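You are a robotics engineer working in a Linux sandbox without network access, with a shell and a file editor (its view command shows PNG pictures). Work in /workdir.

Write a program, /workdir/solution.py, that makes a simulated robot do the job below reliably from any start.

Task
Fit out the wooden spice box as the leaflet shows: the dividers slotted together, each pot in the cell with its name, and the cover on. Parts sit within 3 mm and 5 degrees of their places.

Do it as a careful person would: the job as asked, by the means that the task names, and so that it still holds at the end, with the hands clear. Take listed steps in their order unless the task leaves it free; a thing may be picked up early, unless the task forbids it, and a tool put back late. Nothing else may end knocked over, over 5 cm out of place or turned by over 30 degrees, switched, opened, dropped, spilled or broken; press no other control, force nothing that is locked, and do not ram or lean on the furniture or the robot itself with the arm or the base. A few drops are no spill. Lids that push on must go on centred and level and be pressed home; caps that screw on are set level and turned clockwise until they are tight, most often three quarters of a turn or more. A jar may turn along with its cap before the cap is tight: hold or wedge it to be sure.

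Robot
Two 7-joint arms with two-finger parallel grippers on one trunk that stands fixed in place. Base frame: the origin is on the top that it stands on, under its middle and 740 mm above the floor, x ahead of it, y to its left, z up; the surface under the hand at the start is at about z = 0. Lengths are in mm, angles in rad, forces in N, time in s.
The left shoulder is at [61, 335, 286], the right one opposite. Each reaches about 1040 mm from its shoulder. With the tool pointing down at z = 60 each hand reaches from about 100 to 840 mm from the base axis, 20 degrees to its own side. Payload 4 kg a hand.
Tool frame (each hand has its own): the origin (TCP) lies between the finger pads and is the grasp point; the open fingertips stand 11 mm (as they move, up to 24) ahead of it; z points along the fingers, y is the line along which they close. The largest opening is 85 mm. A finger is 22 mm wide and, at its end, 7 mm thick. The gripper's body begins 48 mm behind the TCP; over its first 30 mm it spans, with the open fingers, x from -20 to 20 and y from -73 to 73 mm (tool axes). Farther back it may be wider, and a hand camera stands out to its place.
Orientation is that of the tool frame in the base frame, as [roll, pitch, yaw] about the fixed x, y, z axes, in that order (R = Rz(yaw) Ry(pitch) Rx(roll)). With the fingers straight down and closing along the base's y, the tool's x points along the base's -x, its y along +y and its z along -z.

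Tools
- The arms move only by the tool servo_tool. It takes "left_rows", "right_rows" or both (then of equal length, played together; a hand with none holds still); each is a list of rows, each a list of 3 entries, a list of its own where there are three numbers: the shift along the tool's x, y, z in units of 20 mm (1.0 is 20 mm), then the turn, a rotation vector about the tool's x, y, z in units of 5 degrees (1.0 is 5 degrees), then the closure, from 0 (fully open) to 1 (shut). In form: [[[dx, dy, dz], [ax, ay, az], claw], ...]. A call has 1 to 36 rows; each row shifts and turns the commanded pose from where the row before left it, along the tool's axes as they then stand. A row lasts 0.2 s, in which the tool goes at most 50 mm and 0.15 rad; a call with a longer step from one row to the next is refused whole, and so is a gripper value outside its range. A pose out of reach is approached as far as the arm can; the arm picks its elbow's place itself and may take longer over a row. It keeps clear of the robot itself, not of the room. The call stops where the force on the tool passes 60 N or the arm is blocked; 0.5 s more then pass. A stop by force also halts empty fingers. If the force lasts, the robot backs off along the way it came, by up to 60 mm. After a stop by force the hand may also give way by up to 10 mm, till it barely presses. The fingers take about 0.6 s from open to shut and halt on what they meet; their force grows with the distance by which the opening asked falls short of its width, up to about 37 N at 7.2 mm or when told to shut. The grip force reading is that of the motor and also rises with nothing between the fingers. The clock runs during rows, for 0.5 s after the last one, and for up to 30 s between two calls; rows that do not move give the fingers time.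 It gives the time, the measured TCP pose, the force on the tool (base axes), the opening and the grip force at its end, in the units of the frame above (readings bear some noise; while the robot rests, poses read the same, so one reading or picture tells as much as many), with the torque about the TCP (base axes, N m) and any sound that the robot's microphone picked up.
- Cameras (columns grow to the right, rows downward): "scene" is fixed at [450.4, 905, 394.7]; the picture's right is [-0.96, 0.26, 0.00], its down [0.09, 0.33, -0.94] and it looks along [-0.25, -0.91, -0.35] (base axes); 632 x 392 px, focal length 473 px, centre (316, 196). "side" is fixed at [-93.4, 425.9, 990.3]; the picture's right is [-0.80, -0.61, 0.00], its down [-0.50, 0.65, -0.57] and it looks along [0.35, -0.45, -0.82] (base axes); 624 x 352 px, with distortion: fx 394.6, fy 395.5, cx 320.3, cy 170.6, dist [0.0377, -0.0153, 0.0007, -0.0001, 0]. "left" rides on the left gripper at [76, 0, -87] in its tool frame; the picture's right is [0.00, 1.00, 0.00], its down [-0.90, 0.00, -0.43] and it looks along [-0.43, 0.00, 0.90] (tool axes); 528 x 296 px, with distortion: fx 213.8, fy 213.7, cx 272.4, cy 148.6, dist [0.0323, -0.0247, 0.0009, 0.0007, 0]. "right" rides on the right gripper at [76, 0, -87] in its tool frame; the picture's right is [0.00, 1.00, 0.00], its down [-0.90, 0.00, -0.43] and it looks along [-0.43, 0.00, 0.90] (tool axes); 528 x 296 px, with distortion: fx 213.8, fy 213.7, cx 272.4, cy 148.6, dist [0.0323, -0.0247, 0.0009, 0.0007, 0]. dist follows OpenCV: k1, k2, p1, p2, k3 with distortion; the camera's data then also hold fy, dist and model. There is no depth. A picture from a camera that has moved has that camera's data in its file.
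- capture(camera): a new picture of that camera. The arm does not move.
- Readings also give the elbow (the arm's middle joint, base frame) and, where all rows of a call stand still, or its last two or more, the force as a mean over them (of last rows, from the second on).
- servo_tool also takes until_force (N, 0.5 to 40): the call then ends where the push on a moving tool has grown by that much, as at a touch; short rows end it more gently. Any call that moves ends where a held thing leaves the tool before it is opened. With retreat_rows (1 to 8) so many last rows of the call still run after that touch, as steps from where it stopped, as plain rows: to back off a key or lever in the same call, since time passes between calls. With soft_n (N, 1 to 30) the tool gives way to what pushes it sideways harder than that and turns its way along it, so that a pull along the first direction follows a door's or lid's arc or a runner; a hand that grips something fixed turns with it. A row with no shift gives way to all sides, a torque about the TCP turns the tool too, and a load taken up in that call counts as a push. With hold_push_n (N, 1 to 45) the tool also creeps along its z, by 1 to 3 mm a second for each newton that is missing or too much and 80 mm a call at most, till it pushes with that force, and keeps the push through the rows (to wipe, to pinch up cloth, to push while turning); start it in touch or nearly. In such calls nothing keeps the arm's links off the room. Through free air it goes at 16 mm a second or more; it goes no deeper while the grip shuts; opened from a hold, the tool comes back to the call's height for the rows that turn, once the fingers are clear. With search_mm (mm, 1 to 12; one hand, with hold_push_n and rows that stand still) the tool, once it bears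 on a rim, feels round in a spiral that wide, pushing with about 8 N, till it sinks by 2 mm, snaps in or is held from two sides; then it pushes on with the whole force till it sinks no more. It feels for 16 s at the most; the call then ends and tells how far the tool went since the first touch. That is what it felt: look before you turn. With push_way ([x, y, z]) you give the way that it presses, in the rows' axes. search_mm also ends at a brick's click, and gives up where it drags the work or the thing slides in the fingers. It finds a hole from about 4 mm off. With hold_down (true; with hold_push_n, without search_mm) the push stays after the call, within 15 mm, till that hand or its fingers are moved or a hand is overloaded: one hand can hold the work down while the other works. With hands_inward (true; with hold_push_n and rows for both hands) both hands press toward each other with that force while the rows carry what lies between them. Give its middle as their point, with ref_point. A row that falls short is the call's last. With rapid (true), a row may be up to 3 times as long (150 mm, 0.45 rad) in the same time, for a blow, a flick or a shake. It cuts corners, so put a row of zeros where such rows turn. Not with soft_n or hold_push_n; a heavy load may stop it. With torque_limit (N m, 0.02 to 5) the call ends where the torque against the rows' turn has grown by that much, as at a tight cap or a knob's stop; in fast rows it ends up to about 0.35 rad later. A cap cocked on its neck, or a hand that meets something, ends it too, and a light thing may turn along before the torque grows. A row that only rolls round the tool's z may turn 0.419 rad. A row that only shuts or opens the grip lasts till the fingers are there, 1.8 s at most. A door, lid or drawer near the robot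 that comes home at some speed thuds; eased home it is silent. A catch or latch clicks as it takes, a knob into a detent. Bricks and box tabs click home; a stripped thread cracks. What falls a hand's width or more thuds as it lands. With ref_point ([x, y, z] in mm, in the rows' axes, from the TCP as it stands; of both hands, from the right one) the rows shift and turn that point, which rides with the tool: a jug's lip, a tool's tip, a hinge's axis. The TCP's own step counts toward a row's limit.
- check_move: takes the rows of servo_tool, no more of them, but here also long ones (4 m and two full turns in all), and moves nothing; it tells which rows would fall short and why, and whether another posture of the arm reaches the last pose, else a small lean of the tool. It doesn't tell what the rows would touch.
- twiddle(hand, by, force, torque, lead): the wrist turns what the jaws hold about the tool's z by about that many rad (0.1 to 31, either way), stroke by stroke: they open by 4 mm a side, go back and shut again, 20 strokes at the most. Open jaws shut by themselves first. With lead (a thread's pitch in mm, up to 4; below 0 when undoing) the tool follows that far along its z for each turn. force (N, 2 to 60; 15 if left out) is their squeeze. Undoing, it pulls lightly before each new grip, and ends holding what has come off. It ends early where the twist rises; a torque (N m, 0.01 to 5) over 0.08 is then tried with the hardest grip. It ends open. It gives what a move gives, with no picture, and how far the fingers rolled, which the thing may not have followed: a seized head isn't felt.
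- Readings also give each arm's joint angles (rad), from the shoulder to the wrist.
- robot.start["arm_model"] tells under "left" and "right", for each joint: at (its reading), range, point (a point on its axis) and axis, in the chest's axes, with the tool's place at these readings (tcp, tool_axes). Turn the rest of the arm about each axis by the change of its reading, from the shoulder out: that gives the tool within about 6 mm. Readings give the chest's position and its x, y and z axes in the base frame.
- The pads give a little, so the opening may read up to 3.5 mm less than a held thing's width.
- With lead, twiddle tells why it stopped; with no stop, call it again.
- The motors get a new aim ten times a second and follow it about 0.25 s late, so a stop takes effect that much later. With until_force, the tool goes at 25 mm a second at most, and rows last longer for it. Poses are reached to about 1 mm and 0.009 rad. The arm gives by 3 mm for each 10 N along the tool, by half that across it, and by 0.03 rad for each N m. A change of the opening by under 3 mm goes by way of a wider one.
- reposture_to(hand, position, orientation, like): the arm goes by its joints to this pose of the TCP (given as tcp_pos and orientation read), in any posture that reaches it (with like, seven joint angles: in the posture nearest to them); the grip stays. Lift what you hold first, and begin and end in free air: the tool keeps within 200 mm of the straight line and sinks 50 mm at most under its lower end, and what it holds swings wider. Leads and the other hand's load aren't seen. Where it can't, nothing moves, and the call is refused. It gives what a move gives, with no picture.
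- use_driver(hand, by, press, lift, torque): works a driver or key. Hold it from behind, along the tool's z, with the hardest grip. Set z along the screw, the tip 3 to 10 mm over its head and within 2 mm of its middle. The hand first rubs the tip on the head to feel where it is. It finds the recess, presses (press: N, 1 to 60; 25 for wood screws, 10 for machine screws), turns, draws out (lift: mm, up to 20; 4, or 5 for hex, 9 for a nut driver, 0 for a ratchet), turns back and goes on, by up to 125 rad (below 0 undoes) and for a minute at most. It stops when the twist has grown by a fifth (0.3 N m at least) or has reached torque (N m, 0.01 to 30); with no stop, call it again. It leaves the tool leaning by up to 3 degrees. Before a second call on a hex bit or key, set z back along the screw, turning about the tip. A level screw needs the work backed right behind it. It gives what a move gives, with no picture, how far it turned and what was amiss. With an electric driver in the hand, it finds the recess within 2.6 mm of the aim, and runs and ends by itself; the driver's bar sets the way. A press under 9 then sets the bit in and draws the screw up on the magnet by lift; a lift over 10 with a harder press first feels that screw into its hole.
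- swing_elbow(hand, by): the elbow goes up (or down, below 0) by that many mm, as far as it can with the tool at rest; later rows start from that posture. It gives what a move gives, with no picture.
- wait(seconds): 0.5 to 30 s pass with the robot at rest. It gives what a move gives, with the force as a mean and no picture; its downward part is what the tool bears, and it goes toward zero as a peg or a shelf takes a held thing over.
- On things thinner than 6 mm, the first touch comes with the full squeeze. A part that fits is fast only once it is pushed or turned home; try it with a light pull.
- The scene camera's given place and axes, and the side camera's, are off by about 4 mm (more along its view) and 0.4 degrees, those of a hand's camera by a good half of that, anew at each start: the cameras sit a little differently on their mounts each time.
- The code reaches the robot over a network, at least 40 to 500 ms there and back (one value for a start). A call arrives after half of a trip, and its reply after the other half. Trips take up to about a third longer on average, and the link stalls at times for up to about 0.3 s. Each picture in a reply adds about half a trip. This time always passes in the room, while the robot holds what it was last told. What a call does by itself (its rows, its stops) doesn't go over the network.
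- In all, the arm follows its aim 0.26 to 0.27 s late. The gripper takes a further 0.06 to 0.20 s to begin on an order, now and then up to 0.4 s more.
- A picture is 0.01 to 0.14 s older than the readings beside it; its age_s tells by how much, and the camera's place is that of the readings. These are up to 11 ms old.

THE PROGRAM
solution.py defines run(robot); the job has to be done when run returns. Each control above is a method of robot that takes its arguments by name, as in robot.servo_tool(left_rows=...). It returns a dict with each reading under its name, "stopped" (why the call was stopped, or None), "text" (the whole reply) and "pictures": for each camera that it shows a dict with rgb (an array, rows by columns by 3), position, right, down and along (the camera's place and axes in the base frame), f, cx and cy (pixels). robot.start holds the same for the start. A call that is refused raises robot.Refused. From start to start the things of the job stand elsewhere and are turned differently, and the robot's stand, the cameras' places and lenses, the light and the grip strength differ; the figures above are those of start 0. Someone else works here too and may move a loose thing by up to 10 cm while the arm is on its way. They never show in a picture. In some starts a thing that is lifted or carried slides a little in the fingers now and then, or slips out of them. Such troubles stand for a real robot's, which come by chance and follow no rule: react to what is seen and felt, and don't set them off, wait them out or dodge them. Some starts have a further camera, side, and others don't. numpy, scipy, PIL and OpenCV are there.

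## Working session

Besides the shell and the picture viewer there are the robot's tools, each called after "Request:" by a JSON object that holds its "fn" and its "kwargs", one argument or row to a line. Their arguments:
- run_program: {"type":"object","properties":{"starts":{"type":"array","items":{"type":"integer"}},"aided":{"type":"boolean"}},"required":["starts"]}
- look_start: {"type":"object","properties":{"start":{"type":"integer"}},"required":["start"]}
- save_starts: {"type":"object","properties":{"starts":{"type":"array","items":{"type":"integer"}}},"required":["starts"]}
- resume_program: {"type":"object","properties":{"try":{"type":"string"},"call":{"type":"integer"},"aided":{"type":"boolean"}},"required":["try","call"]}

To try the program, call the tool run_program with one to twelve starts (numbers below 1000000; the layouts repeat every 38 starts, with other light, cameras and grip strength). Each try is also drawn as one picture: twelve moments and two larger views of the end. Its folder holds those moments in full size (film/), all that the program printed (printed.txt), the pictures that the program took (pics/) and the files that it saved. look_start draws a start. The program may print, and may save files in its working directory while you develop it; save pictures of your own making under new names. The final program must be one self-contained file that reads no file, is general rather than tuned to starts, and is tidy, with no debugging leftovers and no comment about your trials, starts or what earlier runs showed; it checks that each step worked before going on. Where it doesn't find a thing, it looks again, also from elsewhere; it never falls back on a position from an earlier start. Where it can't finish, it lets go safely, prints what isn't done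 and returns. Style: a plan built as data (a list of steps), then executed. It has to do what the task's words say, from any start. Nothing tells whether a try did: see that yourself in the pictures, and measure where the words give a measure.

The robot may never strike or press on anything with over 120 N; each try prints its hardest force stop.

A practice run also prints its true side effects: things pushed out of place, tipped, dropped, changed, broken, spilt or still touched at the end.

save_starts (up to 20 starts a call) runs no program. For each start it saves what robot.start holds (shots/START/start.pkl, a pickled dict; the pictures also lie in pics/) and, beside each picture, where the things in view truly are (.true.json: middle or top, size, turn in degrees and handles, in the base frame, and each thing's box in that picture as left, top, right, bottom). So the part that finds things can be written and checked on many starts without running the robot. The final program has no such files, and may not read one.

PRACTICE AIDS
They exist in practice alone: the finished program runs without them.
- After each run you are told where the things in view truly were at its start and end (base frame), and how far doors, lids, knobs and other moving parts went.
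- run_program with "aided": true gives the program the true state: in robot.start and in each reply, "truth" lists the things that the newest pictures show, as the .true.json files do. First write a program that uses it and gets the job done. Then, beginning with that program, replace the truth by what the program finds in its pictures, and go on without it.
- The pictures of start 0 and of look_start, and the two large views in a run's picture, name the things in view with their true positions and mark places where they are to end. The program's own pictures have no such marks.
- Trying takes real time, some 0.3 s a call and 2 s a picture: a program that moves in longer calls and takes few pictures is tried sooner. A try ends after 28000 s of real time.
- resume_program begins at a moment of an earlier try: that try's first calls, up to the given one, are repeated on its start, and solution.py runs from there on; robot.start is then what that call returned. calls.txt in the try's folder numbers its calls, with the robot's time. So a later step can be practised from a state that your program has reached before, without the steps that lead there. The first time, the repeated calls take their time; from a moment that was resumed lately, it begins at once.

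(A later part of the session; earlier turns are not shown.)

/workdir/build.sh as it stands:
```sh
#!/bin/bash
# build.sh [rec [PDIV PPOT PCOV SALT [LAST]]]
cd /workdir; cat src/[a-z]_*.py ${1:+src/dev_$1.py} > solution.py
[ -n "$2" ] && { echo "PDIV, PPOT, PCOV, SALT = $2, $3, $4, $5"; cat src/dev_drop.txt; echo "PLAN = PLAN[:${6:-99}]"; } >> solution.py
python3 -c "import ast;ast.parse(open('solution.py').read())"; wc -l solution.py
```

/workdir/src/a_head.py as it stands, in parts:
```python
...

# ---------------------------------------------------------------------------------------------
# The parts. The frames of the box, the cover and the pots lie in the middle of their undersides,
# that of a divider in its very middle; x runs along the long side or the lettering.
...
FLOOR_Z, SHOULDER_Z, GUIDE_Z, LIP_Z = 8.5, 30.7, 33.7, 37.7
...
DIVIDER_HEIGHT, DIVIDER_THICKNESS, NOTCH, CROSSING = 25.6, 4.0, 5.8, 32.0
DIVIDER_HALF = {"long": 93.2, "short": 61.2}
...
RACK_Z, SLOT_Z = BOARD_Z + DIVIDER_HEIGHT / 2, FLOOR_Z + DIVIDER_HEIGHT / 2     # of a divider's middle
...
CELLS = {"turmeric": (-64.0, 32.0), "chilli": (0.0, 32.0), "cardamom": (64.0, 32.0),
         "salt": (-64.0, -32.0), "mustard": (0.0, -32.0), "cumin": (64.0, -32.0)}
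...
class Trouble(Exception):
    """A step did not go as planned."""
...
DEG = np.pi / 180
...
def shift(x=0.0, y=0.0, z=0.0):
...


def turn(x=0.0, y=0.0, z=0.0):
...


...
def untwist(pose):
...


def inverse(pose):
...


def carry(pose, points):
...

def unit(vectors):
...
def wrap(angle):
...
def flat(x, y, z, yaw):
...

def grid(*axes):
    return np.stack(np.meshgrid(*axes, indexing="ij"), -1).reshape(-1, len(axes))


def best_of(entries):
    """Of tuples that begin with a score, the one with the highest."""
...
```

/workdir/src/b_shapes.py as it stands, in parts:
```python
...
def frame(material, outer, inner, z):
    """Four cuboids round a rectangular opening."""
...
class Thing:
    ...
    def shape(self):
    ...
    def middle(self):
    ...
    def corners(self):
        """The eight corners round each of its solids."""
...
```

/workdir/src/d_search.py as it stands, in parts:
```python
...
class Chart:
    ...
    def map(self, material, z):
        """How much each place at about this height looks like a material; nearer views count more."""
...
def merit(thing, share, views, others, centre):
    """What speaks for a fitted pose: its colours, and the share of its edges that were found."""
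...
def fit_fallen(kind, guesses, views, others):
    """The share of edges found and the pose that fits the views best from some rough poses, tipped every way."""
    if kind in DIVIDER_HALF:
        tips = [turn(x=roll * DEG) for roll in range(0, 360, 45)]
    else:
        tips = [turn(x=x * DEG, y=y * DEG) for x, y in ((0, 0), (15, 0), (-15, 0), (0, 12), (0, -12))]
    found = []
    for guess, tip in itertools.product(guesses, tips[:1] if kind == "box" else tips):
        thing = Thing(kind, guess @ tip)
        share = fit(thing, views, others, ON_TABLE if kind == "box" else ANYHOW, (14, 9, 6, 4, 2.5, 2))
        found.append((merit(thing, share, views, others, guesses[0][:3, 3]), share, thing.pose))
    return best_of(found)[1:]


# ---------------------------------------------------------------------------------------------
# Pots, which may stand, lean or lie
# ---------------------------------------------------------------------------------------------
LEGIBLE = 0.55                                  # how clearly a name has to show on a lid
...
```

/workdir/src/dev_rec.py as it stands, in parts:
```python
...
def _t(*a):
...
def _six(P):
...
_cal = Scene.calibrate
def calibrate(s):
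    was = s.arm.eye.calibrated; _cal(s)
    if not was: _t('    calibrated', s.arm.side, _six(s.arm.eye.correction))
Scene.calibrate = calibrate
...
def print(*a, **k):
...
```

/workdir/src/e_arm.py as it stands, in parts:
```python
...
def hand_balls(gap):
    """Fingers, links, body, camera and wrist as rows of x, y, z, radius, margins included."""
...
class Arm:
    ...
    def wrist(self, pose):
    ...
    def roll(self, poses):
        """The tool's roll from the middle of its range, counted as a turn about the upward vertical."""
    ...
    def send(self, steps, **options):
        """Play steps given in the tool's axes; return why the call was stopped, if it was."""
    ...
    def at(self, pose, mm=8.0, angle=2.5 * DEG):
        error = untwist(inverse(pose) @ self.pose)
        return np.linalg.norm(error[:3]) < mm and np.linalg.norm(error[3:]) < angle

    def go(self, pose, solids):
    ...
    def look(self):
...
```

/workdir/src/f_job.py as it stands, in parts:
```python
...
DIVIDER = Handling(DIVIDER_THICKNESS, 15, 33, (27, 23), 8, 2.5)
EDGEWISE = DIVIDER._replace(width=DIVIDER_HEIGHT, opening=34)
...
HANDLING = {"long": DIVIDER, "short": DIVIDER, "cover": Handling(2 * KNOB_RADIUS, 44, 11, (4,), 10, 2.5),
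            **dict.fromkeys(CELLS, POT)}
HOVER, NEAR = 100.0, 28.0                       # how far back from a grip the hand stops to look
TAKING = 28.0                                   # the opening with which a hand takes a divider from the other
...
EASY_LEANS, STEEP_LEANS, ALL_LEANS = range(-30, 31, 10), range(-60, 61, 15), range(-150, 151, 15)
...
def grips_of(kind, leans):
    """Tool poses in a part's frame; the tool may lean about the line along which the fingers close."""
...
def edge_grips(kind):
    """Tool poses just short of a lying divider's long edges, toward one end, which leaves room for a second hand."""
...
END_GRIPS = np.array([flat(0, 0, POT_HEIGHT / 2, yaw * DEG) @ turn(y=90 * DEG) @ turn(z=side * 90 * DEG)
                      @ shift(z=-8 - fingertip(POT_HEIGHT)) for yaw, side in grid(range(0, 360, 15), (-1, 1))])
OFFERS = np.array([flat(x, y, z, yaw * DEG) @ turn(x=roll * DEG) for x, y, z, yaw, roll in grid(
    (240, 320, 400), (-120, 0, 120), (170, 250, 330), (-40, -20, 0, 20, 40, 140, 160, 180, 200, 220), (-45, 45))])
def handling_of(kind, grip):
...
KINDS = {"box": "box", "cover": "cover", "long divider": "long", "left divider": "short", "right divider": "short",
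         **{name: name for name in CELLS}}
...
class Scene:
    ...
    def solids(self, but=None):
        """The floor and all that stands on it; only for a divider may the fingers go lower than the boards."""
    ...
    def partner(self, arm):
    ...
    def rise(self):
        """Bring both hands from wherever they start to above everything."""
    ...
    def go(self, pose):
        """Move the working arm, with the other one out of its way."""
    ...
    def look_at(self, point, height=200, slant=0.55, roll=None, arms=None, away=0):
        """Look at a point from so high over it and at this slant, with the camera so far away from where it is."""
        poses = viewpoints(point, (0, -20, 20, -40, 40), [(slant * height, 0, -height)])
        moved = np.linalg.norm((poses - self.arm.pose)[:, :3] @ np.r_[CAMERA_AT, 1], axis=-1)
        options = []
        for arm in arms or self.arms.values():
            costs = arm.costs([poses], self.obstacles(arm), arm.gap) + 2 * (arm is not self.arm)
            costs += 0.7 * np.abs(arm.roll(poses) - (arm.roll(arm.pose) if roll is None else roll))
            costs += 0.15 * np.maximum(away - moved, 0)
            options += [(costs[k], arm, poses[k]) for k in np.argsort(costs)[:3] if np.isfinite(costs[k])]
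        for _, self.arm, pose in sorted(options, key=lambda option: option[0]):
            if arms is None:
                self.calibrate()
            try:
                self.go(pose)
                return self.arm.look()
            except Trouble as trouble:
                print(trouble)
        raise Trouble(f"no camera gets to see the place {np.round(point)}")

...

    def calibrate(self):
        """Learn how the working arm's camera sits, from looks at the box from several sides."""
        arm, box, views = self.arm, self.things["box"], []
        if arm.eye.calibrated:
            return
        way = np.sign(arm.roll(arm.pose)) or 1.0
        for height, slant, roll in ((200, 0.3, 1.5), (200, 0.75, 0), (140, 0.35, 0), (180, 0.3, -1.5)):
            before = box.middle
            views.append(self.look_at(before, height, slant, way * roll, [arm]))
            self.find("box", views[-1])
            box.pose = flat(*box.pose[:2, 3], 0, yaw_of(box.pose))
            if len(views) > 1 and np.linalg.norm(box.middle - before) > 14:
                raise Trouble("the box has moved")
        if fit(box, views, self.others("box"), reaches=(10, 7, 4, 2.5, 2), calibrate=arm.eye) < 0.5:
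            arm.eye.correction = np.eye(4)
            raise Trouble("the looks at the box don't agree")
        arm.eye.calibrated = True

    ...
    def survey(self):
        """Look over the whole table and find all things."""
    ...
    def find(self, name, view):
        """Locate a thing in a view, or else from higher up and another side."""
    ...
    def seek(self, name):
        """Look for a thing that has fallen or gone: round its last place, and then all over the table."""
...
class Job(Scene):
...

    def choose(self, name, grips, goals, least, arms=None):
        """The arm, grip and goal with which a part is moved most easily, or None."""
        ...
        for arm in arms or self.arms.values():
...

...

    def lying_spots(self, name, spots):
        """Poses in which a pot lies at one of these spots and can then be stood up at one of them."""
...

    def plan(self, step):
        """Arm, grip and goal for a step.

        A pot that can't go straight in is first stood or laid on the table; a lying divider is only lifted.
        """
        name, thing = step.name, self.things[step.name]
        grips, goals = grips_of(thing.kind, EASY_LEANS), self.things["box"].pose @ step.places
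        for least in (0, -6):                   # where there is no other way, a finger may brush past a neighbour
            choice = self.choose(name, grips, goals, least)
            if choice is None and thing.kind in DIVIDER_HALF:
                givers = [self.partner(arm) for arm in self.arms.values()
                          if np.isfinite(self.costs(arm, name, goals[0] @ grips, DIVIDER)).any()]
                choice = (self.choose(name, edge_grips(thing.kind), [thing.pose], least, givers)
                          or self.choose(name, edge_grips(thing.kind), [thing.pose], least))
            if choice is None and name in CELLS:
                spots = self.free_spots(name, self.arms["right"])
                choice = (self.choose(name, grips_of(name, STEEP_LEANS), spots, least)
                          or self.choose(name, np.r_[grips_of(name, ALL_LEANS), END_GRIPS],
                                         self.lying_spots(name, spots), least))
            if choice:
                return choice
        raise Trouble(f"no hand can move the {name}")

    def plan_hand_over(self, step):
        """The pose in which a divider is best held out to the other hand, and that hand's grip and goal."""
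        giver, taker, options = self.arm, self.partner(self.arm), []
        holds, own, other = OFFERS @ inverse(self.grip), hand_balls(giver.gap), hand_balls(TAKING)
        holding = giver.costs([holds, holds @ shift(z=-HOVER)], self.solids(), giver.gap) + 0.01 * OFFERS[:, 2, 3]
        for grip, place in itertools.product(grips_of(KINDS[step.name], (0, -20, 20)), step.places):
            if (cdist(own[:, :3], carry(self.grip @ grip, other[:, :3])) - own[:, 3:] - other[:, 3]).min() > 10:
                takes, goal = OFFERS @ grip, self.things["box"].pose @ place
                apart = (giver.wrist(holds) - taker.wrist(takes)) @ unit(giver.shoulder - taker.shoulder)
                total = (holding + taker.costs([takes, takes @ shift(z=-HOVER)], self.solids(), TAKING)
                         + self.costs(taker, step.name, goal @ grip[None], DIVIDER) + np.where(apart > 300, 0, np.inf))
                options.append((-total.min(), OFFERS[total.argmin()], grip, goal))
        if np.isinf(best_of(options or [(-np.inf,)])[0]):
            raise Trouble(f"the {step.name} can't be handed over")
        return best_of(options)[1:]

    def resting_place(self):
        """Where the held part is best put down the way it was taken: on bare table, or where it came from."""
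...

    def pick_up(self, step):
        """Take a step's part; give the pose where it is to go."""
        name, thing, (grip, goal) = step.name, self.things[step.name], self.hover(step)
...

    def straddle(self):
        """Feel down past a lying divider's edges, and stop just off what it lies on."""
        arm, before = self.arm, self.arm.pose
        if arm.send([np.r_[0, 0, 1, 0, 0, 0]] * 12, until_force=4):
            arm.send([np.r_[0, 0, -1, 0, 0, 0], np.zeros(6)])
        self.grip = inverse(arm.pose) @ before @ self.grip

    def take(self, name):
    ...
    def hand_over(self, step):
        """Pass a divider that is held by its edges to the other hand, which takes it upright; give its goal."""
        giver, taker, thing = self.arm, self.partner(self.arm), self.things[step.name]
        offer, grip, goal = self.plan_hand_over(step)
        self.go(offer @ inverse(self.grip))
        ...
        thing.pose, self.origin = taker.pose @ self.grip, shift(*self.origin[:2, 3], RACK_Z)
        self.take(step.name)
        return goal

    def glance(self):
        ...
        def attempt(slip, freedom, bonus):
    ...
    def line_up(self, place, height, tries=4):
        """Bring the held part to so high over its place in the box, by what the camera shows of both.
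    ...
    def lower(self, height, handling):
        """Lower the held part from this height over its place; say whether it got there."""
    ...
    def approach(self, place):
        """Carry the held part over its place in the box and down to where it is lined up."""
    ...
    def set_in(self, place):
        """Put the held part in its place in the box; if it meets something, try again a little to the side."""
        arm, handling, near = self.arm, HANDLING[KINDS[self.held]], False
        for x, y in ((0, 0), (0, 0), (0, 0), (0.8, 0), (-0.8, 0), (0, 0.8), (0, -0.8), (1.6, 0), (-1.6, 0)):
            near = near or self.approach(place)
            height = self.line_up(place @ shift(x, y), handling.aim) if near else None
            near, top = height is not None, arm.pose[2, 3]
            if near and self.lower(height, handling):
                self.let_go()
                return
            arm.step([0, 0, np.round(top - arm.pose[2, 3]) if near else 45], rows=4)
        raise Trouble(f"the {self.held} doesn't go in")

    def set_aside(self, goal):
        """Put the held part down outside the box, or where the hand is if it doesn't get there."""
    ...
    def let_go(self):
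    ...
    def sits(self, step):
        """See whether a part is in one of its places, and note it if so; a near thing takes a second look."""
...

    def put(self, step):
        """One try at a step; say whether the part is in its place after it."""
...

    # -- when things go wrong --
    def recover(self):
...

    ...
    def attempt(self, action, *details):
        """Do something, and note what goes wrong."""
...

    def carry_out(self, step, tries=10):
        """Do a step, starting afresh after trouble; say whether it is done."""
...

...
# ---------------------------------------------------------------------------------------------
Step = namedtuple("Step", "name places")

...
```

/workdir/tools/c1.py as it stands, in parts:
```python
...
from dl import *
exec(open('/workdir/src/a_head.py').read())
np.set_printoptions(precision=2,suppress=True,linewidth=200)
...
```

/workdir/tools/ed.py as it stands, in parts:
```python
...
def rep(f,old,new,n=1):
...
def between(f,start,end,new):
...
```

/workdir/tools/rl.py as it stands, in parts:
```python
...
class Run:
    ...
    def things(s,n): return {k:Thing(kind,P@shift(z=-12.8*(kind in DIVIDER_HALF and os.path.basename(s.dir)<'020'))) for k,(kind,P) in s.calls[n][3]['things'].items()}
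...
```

```bash
cd /workdir/tools; cat > p1.py <<'E'
from ed import *
# geometry helper
rep('a_head.py','''def grid(*axes):''','''def near(one, other, mm, angle):
    error = untwist(inverse(one) @ other)
    return np.linalg.norm(error[:3]) < mm and np.linalg.norm(error[3:]) < angle


def grid(*axes):''')
rep('e_arm.py','''        error = untwist(inverse(pose) @ self.pose)
        return np.linalg.norm(error[:3]) < mm and np.linalg.norm(error[3:]) < angle
''','''        return near(pose, self.pose, mm, angle)
''')
# roll snap
rep('d_search.py','''        found.append((merit(thing, share, views, others, guesses[0][:3, 3]), share, thing.pose))
    return best_of(found)[1:]
''','''        found.append((merit(thing, share, views, others, guesses[0][:3, 3]), share, thing.pose))
    _, share, pose = best_of(found)
    askew = wrap(4 * np.arctan2(pose[2, 1], pose[2, 2])) / 4
    if kind in DIVIDER_HALF and abs(askew) < 20 * DEG:          # its roll shows poorly: it stands or lies flat
        pose = pose @ turn(x=-askew)
    return share, pose
''')
rep('f_job.py','''        """Feel down past a lying divider's edges, and stop just off what it lies on."""
        arm, before = self.arm, self.arm.pose
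        if arm.send([np.r_[0, 0, 1, 0, 0, 0]] * 12, until_force=4):
            arm.send([np.r_[0, 0, -1, 0, 0, 0], np.zeros(6)])
''','''        """Feel down past a lying divider's edges to what it lies on."""
        arm, before = self.arm, self.arm.pose
        arm.send([np.r_[0, 0, 1, 0, 0, 0]] * 12, until_force=4)
''')
# calibrate takes an arm
rep('f_job.py','''            if arms is None:
                self.calibrate()
''','''            if arms is None:
                self.calibrate(self.arm)
''')
rep('f_job.py','''    def calibrate(self):
        """Learn how the working arm's camera sits, from looks at the box from several sides."""
        arm, box, views = self.arm, self.things["box"], []
''','''    def calibrate(self, arm):
        """Learn how an arm's camera sits, from looks at the box from several sides."""
        box, views = self.things["box"], []
''')
rep('dev_rec.py','''def calibrate(s):
    was = s.arm.eye.calibrated; _cal(s)
    if not was: _t('    calibrated', s.arm.side, _six(s.arm.eye.correction))''','''def calibrate(s, arm):
    was = arm.eye.calibrated; _cal(s, arm)
    if not was: _t('    calibrated', arm.side, _six(arm.eye.correction))''')
between('f_job.py','    def choose(self, name, grips','    def lying_spots','''    def choose(self, name, grips, goals, least, arms=None, frame=shift()):
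        """The arm, grip and goal with which a part is moved most easily, or None; the goals are given in frame."""
        picks, handling, options = self.things[name].pose @ grips, handling_of(KINDS[name], grips[0]), []
        for arm in arms or self.arms.values():
            costs = self.costs(arm, name, picks, handling, least) + 1.0 * (not arm.eye.calibrated)
            costs += 0.3 * np.abs(arm.roll(picks) - arm.roll(arm.pose)) if arm is self.arm else 1.5
            costs += 1.5 * np.abs(grips[:, 1, 1]) * (name == "cover") + 2 * (name in CELLS and arm.side == "left")
            good = np.argsort(costs)[:min(np.isfinite(costs).sum(), 50)]
            for goal in goals if len(good) else ():
                total = costs[good] + self.costs(arm, name, frame @ goal @ grips[good], handling)
                options.append((-total.min(), arm, grips[good[total.argmin()]], goal))
        best = best_of(options or [(-np.inf,)])
        return best[1:] if np.isfinite(best[0]) else None

    def free_spots(self, name, arm):
        """Level poses on bare table with room for a part, on an arm's own side, some near its base and some far."""
        bare, size = (self.table.map("table", 0) > 0.5).astype(np.uint8), self.things[name].shape.high[0]
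        margin = self.table.cell * cv2.distanceTransform(cv2.medianBlur(bare, 5), cv2.DIST_L2, 3)[::6, ::6].ravel()
        points = np.c_[self.table.places[::6, ::6].reshape(-1, 2), np.full(len(margin), 30)][margin > size + 17]
        room = np.min([solid(points) for solid in self.solids(but=name)[1:]], 0) - size
        reach = np.linalg.norm((points - arm.shoulder)[:, :2], axis=-1)
        across = -np.sign(arm.shoulder[1]) * points[:, 1]
        costs = (0.3 * np.linalg.norm(points - self.things["box"].middle, axis=-1) + 4 * np.maximum(95 - room, 0)
                 + 3 * np.maximum(across - 100, 0))
        spots, free = [], room > 25
        for wanted in (350, 450, 520, 560, 600, 640):
            if free.any():
                spots.append(points[free][(costs + 3 * np.abs(reach - wanted))[free].argmin()])
                free &= np.linalg.norm(points - spots[-1], axis=-1) > 90
        return [flat(*spot[:2], 0, yaw * DEG) for spot in spots for yaw in range(0, 360, 15)]

''')
between('f_job.py','    def plan(self, step):','    def pick_up','''    def plan(self, step):
        """Arm, grip and goal for a step; the goal is one of its places or else a pose on the table.

        A pot that can't go straight in is first stood or laid on the table; a lying divider is only lifted.
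        """
        name, thing, box = step.name, self.things[step.name], self.things["box"]
        grips = grips_of(thing.kind, EASY_LEANS)
        for least in (0, -6):                   # where there is no other way, a finger may brush past a neighbour
            choice = self.choose(name, grips, step.places, least, frame=box.pose)
            if choice is None and thing.kind in DIVIDER_HALF:
                givers = [self.partner(arm) for arm in self.arms.values()
                          if np.isfinite(self.costs(arm, name, box.pose @ step.places[0] @ grips, DIVIDER)).any()]
                choice = (self.choose(name, edge_grips(thing.kind), [thing.pose], least, givers)
                          or self.choose(name, edge_grips(thing.kind), [thing.pose], least))
            if choice is None and name in CELLS:
                spots = self.free_spots(name, self.arms["right"])
                choice = (self.choose(name, grips_of(name, STEEP_LEANS), spots, least)
                          or self.choose(name, np.r_[grips_of(name, ALL_LEANS), END_GRIPS],
                                         self.lying_spots(name, spots), least))
            if choice:
                return choice
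        raise Trouble(f"no hand can move the {name}")

    def plan_hand_over(self, step):
        """The pose in which a divider is best held out to the other hand, that hand's grip, and the place."""
        giver, taker, options = self.arm, self.partner(self.arm), []
        holds, own, other = OFFERS @ inverse(self.grip), hand_balls(giver.gap), hand_balls(TAKING)
        holding = giver.costs([holds, holds @ shift(z=-HOVER)], self.solids(), giver.gap) + 0.01 * OFFERS[:, 2, 3]
        for grip, place in itertools.product(grips_of(KINDS[step.name], (0, -20, 20)), step.places):
            if (cdist(own[:, :3], carry(self.grip @ grip, other[:, :3])) - own[:, 3:] - other[:, 3]).min() > 10:
                takes, goal = OFFERS @ grip, self.things["box"].pose @ place
                apart = (giver.wrist(holds) - taker.wrist(takes)) @ unit(giver.shoulder - taker.shoulder)
                total = (holding + taker.costs([takes, takes @ shift(z=-HOVER)], self.solids(), TAKING)
                         + self.costs(taker, step.name, goal @ grip[None], DIVIDER) + np.where(apart > 300, 0, np.inf))
                options.append((-total.min(), OFFERS[total.argmin()], grip, place))
        if np.isinf(best_of(options or [(-np.inf,)])[0]):
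            raise Trouble(f"the {step.name} can't be handed over")
        return best_of(options)[1:]

    def resting_place(self):
        """Where the held part is best put down the way it was taken: on bare table, or where it came from."""
        taken = Thing(KINDS[self.held], self.origin)
        level = shift(*-taken.middle[:2], -taken.corners[..., 2].min()) @ taken.pose
        arms = self.arms.values() if self.handling is EDGEWISE else [self.arm]
        goals = np.array([taken.pose] + [spot @ level for arm in arms for spot in self.free_spots(self.held, arm)])
        costs = np.zeros(len(goals))
        costs[0] = 20 * (self.held != "cover")
        for arm in arms:
            cost = self.costs(arm, self.held, goals @ inverse(self.grip), self.handling)
            costs += cost if arm is self.arm else np.minimum(cost, 15)
        return goals[costs.argmin()]

    # -- picking up --
    def hover(self, step):
        """Bring a hand to where it sees a step's part and can go straight on to grip it; give grip and goal."""
        thing = self.things[step.name]
        for looks in range(6):
            arm, grip, goal = self.plan(step)
            self.handling, self.tried = handling_of(thing.kind, grip), thing.pose @ grip
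            back = self.tried @ shift(z=-HOVER)
            if looks and arm is self.arm and arm.at(back, 25, 20 * DEG):
                return grip, goal
            if self.handling is EDGEWISE:
                self.calibrate(self.partner(arm))
            self.calibrate(arm)
            self.arm, arm.opening = arm, self.handling.opening
            self.go(back)
            self.find(step.name, arm.look())
            if arm.at(back) and near(self.tried, thing.pose @ grip, 3.5, 4 * DEG):
                return grip, goal
        raise Trouble(f"no steady grip on the {step.name} was found")

''')
rep('f_job.py','''"""Take a step's part; give the pose where it is to go."""''','''"""Take a step's part; give its goal."""''')
rep('f_job.py','''which takes it upright; give its goal."""''','''which takes it upright; give its place."""''')
rep('f_job.py','offer, grip, goal = self.plan_hand_over(step)','offer, grip, place = self.plan_hand_over(step)')
rep('f_job.py','''        self.take(step.name)
        return goal
''','''        self.take(step.name)
        return place
''')
rep('f_job.py','''        arm, handling, near = self.arm, HANDLING[KINDS[self.held]], False
''','''        arm, handling, close = self.arm, HANDLING[KINDS[self.held]], False
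''')
rep('f_job.py','''            near = near or self.approach(place)
            height = self.line_up(place @ shift(x, y), handling.aim) if near else None
            near, top = height is not None, arm.pose[2, 3]
            if near and self.lower(height, handling):
                self.let_go()
                return
            arm.step([0, 0, np.round(top - arm.pose[2, 3]) if near else 45], rows=4)
''','''            close = close or self.approach(place)
            height = self.line_up(place @ shift(x, y), handling.aim) if close else None
            close, top = height is not None, arm.pose[2, 3]
            if close and self.lower(height, handling):
                self.let_go()
                return
            arm.step([0, 0, np.round(top - arm.pose[2, 3]) if close else 45], rows=4)
''')
between('f_job.py','    def put(self, step):','    # -- when things go wrong --','''    # -- the steps: each is one try, and says whether the part is in its place after it --
    def put_in(self, step):
        goal = self.pick_up(step)
        if self.handling is EDGEWISE:
            goal = self.hand_over(step)
        if not any(goal is place for place in step.places):
            self.set_aside(goal)
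            return False
        self.set_in(goal)
        return self.sits(step)

    def look_over(self, step):
        """Check a part that was put in earlier, and put it right if it has moved."""
        return self.sits(step) if step.name in self.placed else self.put_in(step)

''')
between('f_job.py','    def carry_out(self, step','# ---------------------------------------------------------------------------------------------\n# The plan','''    def try_step(self, step):
        if self.table is None:
            self.survey()
        while self.lost:
            self.seek(self.lost[-1])
            self.lost.pop()
        return step.action(self, step)

    def carry_out(self, step, tries=10):
        """Do a step, starting afresh after trouble; say whether it is done."""
        for count in range(1, tries + 1):
            if not self.held and self.attempt(self.try_step, step):
                return True
            self.attempt(self.recover)
            if count % 3 == 0 and self.table and step.name not in self.lost:
                self.lost.append(step.name)
        return False

    def stand_clear(self):
        for arm in (self.partner(self.arm), self.arm):
            self.attempt(self.park, arm)


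''')
between('f_job.py','Step = namedtuple("Step"',None,'''class Step(namedtuple("Step", "action name places")):
    def __str__(self):
        return f"{self.action.__name__.replace('_', ' ')} the {self.name}"


def either_way(x, y, z, yaw):
    return [flat(x, y, z, yaw), flat(x, y, z, yaw + np.pi)]


PLAN = [Step(Job.put_in, "long divider", either_way(0, 0, SLOT_Z, 0)),
        Step(Job.put_in, "left divider", either_way(-CROSSING, 0, SLOT_Z, np.pi / 2)),
        Step(Job.put_in, "right divider", either_way(CROSSING, 0, SLOT_Z, np.pi / 2)),
        *[Step(Job.put_in, name, [shift(*cell, FLOOR_Z)]) for name, cell in CELLS.items()],
        *[Step(Job.look_over, name, [shift(*cell, FLOOR_Z)]) for name, cell in CELLS.items()],
        Step(Job.put_in, "cover", either_way(0, 0, SHOULDER_Z, 0))]


def run(robot):
    job = Job(robot)
    job.rise()
    undone = list(PLAN)
    while undone and job.carry_out(undone[0]):
        print("Done:", undone.pop(0))
    job.stand_clear()
    for step in undone:
        print("Not done:", step)
''')
rep('f_job.py','put_in','place_part',None)
E
python3 p1.py; cd ..; sed -i 's/place_part/fit_in/g' src/f_job.py; grep -n "near\b" src/[a-f]_*.py | grep -v '"""' | cut -c1-160; cat tools/dry.py; cat tools/dryv.sh
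```

```text
src/a_head.py:133:def near(one, other, mm, angle):
src/b_shapes.py:162:        near = np.flatnonzero(miss < np.linalg.norm(high - low) / 2)
src/b_shapes.py:163:        if len(near):
src/b_shapes.py:164:            far, stuff, normal = thing.shape.cast(start, ways[near])
src/b_shapes.py:165:            first = far < depth[near]
src/b_shapes.py:166:            near = near[first]
src/b_shapes.py:167:            depth[near], material[near], owner[near] = far[first], stuff[first], number
src/b_shapes.py:168:            upward[near] = normal[first] @ thing.pose[2, :3]
src/d_search.py:245:    near, guesses = np.linalg.norm(charts[0].places - place, axis=-1) < 24, []
src/d_search.py:248:            pose, score = flat(0, 0, height, way) @ turn(y=tilt * DEG) @ shift(z=-POT_HEIGHT / 2), near
src/e_arm.py:211:        for spread, near in zip(np.linspace(20, 200, 100), itertools.cycle(choices)):
src/e_arm.py:212:            via = shift(*rng.normal(0, spread, 2), max(190 - near[2, 3], 0) + rng.uniform(0, 80)) @ near
src/e_arm.py:253:        return near(pose, self.pose, mm, angle)
src/f_job.py:499:            if arm.at(back) and near(self.tried, thing.pose @ grip, 3.5, 4 * DEG):
from lib import *
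from truth import truth
import time,types,sys
class Fake:
    class Refused(Exception): pass
    def __init__(s,st):
        s.start=st; s.r=dict(st); s.job=None; s.rows=0; s.calls=0; s.pics=0; s.minroom=1e9
    def servo_tool(s,left_rows=None,right_rows=None,until_force=None):
        side='left' if left_rows else 'right'; a=s.job.arms[side]; a.reading=s.r; P=a.pose; stop=None; rows=left_rows or right_rows
        assert len(rows)<=36; s.rows+=len(rows); s.calls+=1
        for d,w,c in rows:
            d=np.array(d)*20; w=np.array(w)*5*DEG; assert np.linalg.norm(d)<=50 and np.linalg.norm(w)<=.15,(d,w)
            P=P@twist(np.r_[d,w]); j=s.job
            if until_force and j.held and (P[:3,:3]@d)[2]<0:
                t=j.things[j.held]; foot=carry(P@j.grip,[0,0,t.shape.low[2]]); foot[2]-=POT_RADIUS*np.sin(tilt_of(P@j.grip))*(t.kind in CELLS); inb=np.linalg.norm(foot[:2]-j.things['box'].pose[:2,3])<90
                if foot[2]<((SHOULDER_Z if t.kind=='cover' else FLOOR_Z) if inb else 0): stop='force'; break
        r=dict(s.r); r[side+'_tcp_pos']=P[:3,3]; r[side+'_orientation']=Rotation.from_matrix(P[:3,:3]).as_euler('xyz'); r['stopped']=stop
        r[side+'_elbow']=a.elbow(a.wrist(P)); r[side+'_finger_gap']=max(85*(1-c),(a.width or 4) if c==1 else 0); r[side+'_ft_force']=[0,0,0]; r[side+'_joint angles']=a.joints(P); s.r=r
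        return r
    def reposture_to(s,hand,position,orientation,like):
        a=s.job.arms[hand]; r=dict(s.r); r[hand+'_tcp_pos']=position; r[hand+'_orientation']=orientation; s.r=a.reading=r; r[hand+'_elbow']=a.elbow(a.wrist(a.pose)); r[hand+'_joint angles']=like; return r
def _look(a): a.robot.pics+=1; return types.SimpleNamespace(tool=a.pose)
Arm.look=_look
class Dry(Job):
    def sits(s,step):
        t=s.things[step.name]; b=s.things['box']
        if t.kind in DIVIDER_HALF: s.look_again(t.middle,170)
        if step.name in s.placed: s.look_at(t.middle,170)
        s.placed[step.name]=min(step.places,key=lambda p:np.abs(b.pose@p-t.pose)[:3,:3].sum()); t.pose=b.pose@s.placed[step.name]; return True
    def locate(s,n,v): pass
    def refine(s,*a,**k): return 1
    def check_hold(s,v):
        w=s.partner(s.arm); t=s.things[s.held]
        if t.kind in DIVIDER_HALF and w.at(PARKED[w.side]):
            s.post_watcher(); d=carry(w.pose,CAMERA_AT)-t.middle*[1,1,0]-[0,0,60]; s.log[-1]+='(%d,%.2f,%.2f)'%(np.linalg.norm(d),abs(unit(d)@t.pose[:3,1]),unit(d)[2])
    def calibrate(s):
        if s.arm.eye.calibrated: return
        for h,sl,ro in ((200,.3,-1.5),(200,.75,0),(140,.35,0),(180,.3,1.5)): s.look_at(s.things['box'].middle,h,sl,ro,[s.arm])
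        s.arm.eye.calibrated=True
    def take_stock(s,views):
        if s.things: return
        T=s.T; sh=iter(['left divider','right divider']); rng=s.rng
        L=[t for t in T if 'leaflet' in t['name']][0]; F=tpose(L)@shift(y=-96.5); s.things['leaflet']=Thing('leaflet',F@turn(x=-LEAFLET_LEAN))
        a=round((L['yaw']+90)/45)*45*DEG; w=np.array([np.cos(a),np.sin(a),0]); v=np.cross(w,[0,0,1]); s.fixed+=[wall(w,w@F[:3,3]+215),wall(v,v@F[:3,3]+float(os.environ.get('SW',790))),Thing('stand',F).distance]
        for t in true_things(T):
            n={'long':'long divider'}.get(t.kind,t.kind) if t.kind!='short' else next(sh)
            if t.kind in CELLS and t.t['tilt']: t.pose=flat(*t.t['centre'],rng.uniform(0,6.3))@turn(y=t.t['tilt']*DEG)@shift(z=-POT_HEIGHT/2)
            elif t.kind in CELLS: t.pose=t.pose@turn(z=rng.uniform(0,6.3))
            s.things[n]=t
        C=Chart([],(450,-110),(540,790),4); P=np.dstack([C.places,np.zeros(C.places.shape[:2])]); ok=(P@v<v@F[:3,3]+780)&(P@w<w@F[:3,3]+200)&(P@w>w@F[:3,3]-630)
        for t in T:
            l=np.abs(carry(inverse(tpose(t)),P)); ok&=~((l[...,0]<t['size'][0]/2)&(l[...,1]<t['size'][1]/2))
        C.maps['table',0]=ok*1.; s.table=C
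        for n in CELLS: s.look_at(s.things[n].middle)
    def put(s,step):
        t=s.things.get(step.name)
        if os.environ.get('LIE') and t and t.kind in DIVIDER_HALF and not hasattr(t,'fell') or os.environ.get('LIE') and not t and not s.survey() and s.put(step)*0:
            t.fell=1
            for _ in range(99):
                p=t.middle+s.rng.uniform(0,1)*(s.things['box'].middle-t.middle)+s.rng.normal(0,40,3); q=Thing(t.kind,flat(*p[:2],2,s.rng.uniform(0,6.3))@turn(x=s.rng.choice([-1,1])*np.pi/2))
                if min(so(q.corners.reshape(-1,3)).min() for so in s.solids(step.name)[1:])>12: break
            t.pose=q.pose
        return step.name in s.placed and t is None or super().put(step)
    def seek(s,n):
        t=s.things[n]; print('   seek',n,pv(t.pose),[(k,int(so(t.corners.reshape(-1,3)).min())) for k,so in enumerate(s.solids(n)) if so(t.corners.reshape(-1,3)).min()<90])
    def hand_over(s,step):
        g=super().hand_over(step); s.log[-1]+='>%s@%s'%(s.arm.side[0],s.arm.pose[:3,3].round(-1).astype(int).tolist()); return g
    def pick_up(s,step):
        g=super().pick_up(step); lean=np.degrees(np.arccos(-s.arm.pose[2,2]))
        s.log.append(step.name[:4]+':'+s.arm.side[0]+('/%d'%lean if lean>3 else '')); return g
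    def set_aside(s,g): s.log[-1]+='*'; super().set_aside(g)
import os
if os.environ.get('WHY'):
  _r=Arm.route
  def route(a,s,e,S):
    p=_r(a,s,e,S)
    if p is None:
        print('NOROUTE',a.side,s[:3,3],s[:3,2],'roll %.1f'%a.roll(s),'->',e[:3,3],e[:3,2],'roll %.1f'%a.roll(e))
        for rb in(0,1):
            P=np.array([s]+a.sweep(shift(z=max(0,150-s[2,3]))@s,shift(z=max(0,150-e[2,3]))@e,rb)[::2]+[e]); R=np.array([a.room(P,[x],a.balls) for x in S])
            print('   ',a.reaches(P)*1,R.min(0).astype(int),R.argmin(0))
    return p
  Arm.route=route
for n in map(int,sys.argv[1:]):
    R=Fake(pickle.load(open(f'/workdir/shots/{n%38}/start.pkl','rb'))); J=Dry(R); R.job=J; J.T=truth(n%38); J.rng=np.random.default_rng(n); J.log=[]; t0=time.time()
    J.rise(); ok=all(J.carry_out(st) for st in PLAN[:3 if os.environ.get('LIE') else 99]); J.stand_clear()
    print(n,'OK' if ok else 'FAIL',' '.join(J.log),'| %ds %d calls %d pics cpu %.0f'%(R.rows*.2+R.calls*.8,R.calls,R.pics,time.time()-t0),flush=True)
cd /workdir/tools; export OMP_NUM_THREADS=1; o=${1:-0}; (python3 -W ignore dry.py $(seq $o 2 $((o+37))) > ../tmp/d0.txt 2>&1 & python3 -W ignore dry.py $(seq $((o+1)) 2 $((o+37))) > ../tmp/d1.txt 2>&1; wait)
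cat ../tmp/d0.txt ../tmp/d1.txt | grep -v '^[0-9]* OK' | sort | uniq -c | cut -c1-200; echo OK: $(cat ../tmp/d?.txt | grep -c '^[0-9]* OK')
```

```bash
cd /workdir/tools; cat > p1.py <<'E'
from ed import *
rep('a_head.py','def near(one','def alike(one')
rep('e_arm.py','return near(pose','return alike(pose')
rep('f_job.py','and near(self.tried','and alike(self.tried')
rep('f_job.py','fit_in','install',None)
s=open('dry.py').read()
s=s.replace('''    def calibrate(s):
        if s.arm.eye.calibrated: return
        for h,sl,ro in ((200,.3,-1.5),(200,.75,0),(140,.35,0),(180,.3,1.5)): s.look_at(s.things['box'].middle,h,sl,ro,[s.arm])
        s.arm.eye.calibrated=True''','''    def calibrate(s,arm):
        if arm.eye.calibrated: return
        for h,sl,ro in ((200,.3,-1.5),(200,.75,0),(140,.35,0),(180,.3,1.5)): s.look_at(s.things['box'].middle,h,sl,ro,[arm])
        arm.eye.calibrated=True''')
s=s.replace('''    def put(s,step):
        t=s.things.get(step.name)
        if os.environ.get('LIE') and t and t.kind in DIVIDER_HALF and not hasattr(t,'fell') or os.environ.get('LIE') and not t and not s.survey() and s.put(step)*0:''','''    def try_step(s,step):
        if s.table is None: s.survey()
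        t=s.things.get(step.name)
        if os.environ.get('LIE') and t.kind in DIVIDER_HALF and not hasattr(t,'fell'):''')
s=s.replace("return step.name in s.placed and t is None or super().put(step)","return super().try_step(step)")
open('dry.py','w').write(s)
E
python3 p1.py; cd ..; ./build.sh rec; time bash tools/dryv.sh 0; head -3 tmp/d0.txt
```

```text
2088 solution.py
OK: 38
0 OK long:l(279,0.80,0.54) left:l(359,0.67,0.70) righ:l(279,0.84,0.54) turm:r chil:r card:r salt:r must:l/9 cumi:l cove:l | 412s 171 calls 78 pics cpu 7
2 OK long:l(279,0.76,0.54) left:l(279,0.81,0.54) righ:l(279,0.81,0.54) turm:r chil:r card:r salt:r/9 must:r cumi:r cove:r | 403s 170 calls 78 pics cpu 5
4 OK long:r(279,0.77,0.54) left:r(279,0.76,0.54) righ:r(279,0.84,0.54) turm:r/19 chil:r* chil:r/30* chil:r card:r* card:r/59 salt:r/30 must:r cumi:r cove:r | 493s 204 calls 86 pics cpu 19
real	2m15.567s
user	4m9.082s
sys	0m0.428s
```

```bash
cd /workdir; cp -r src hist/v7; df -h . | tail -1; du -sh runs
```

```text
/dev/vda        252G  5.7G   76G   7% /
2.9G	runs
```

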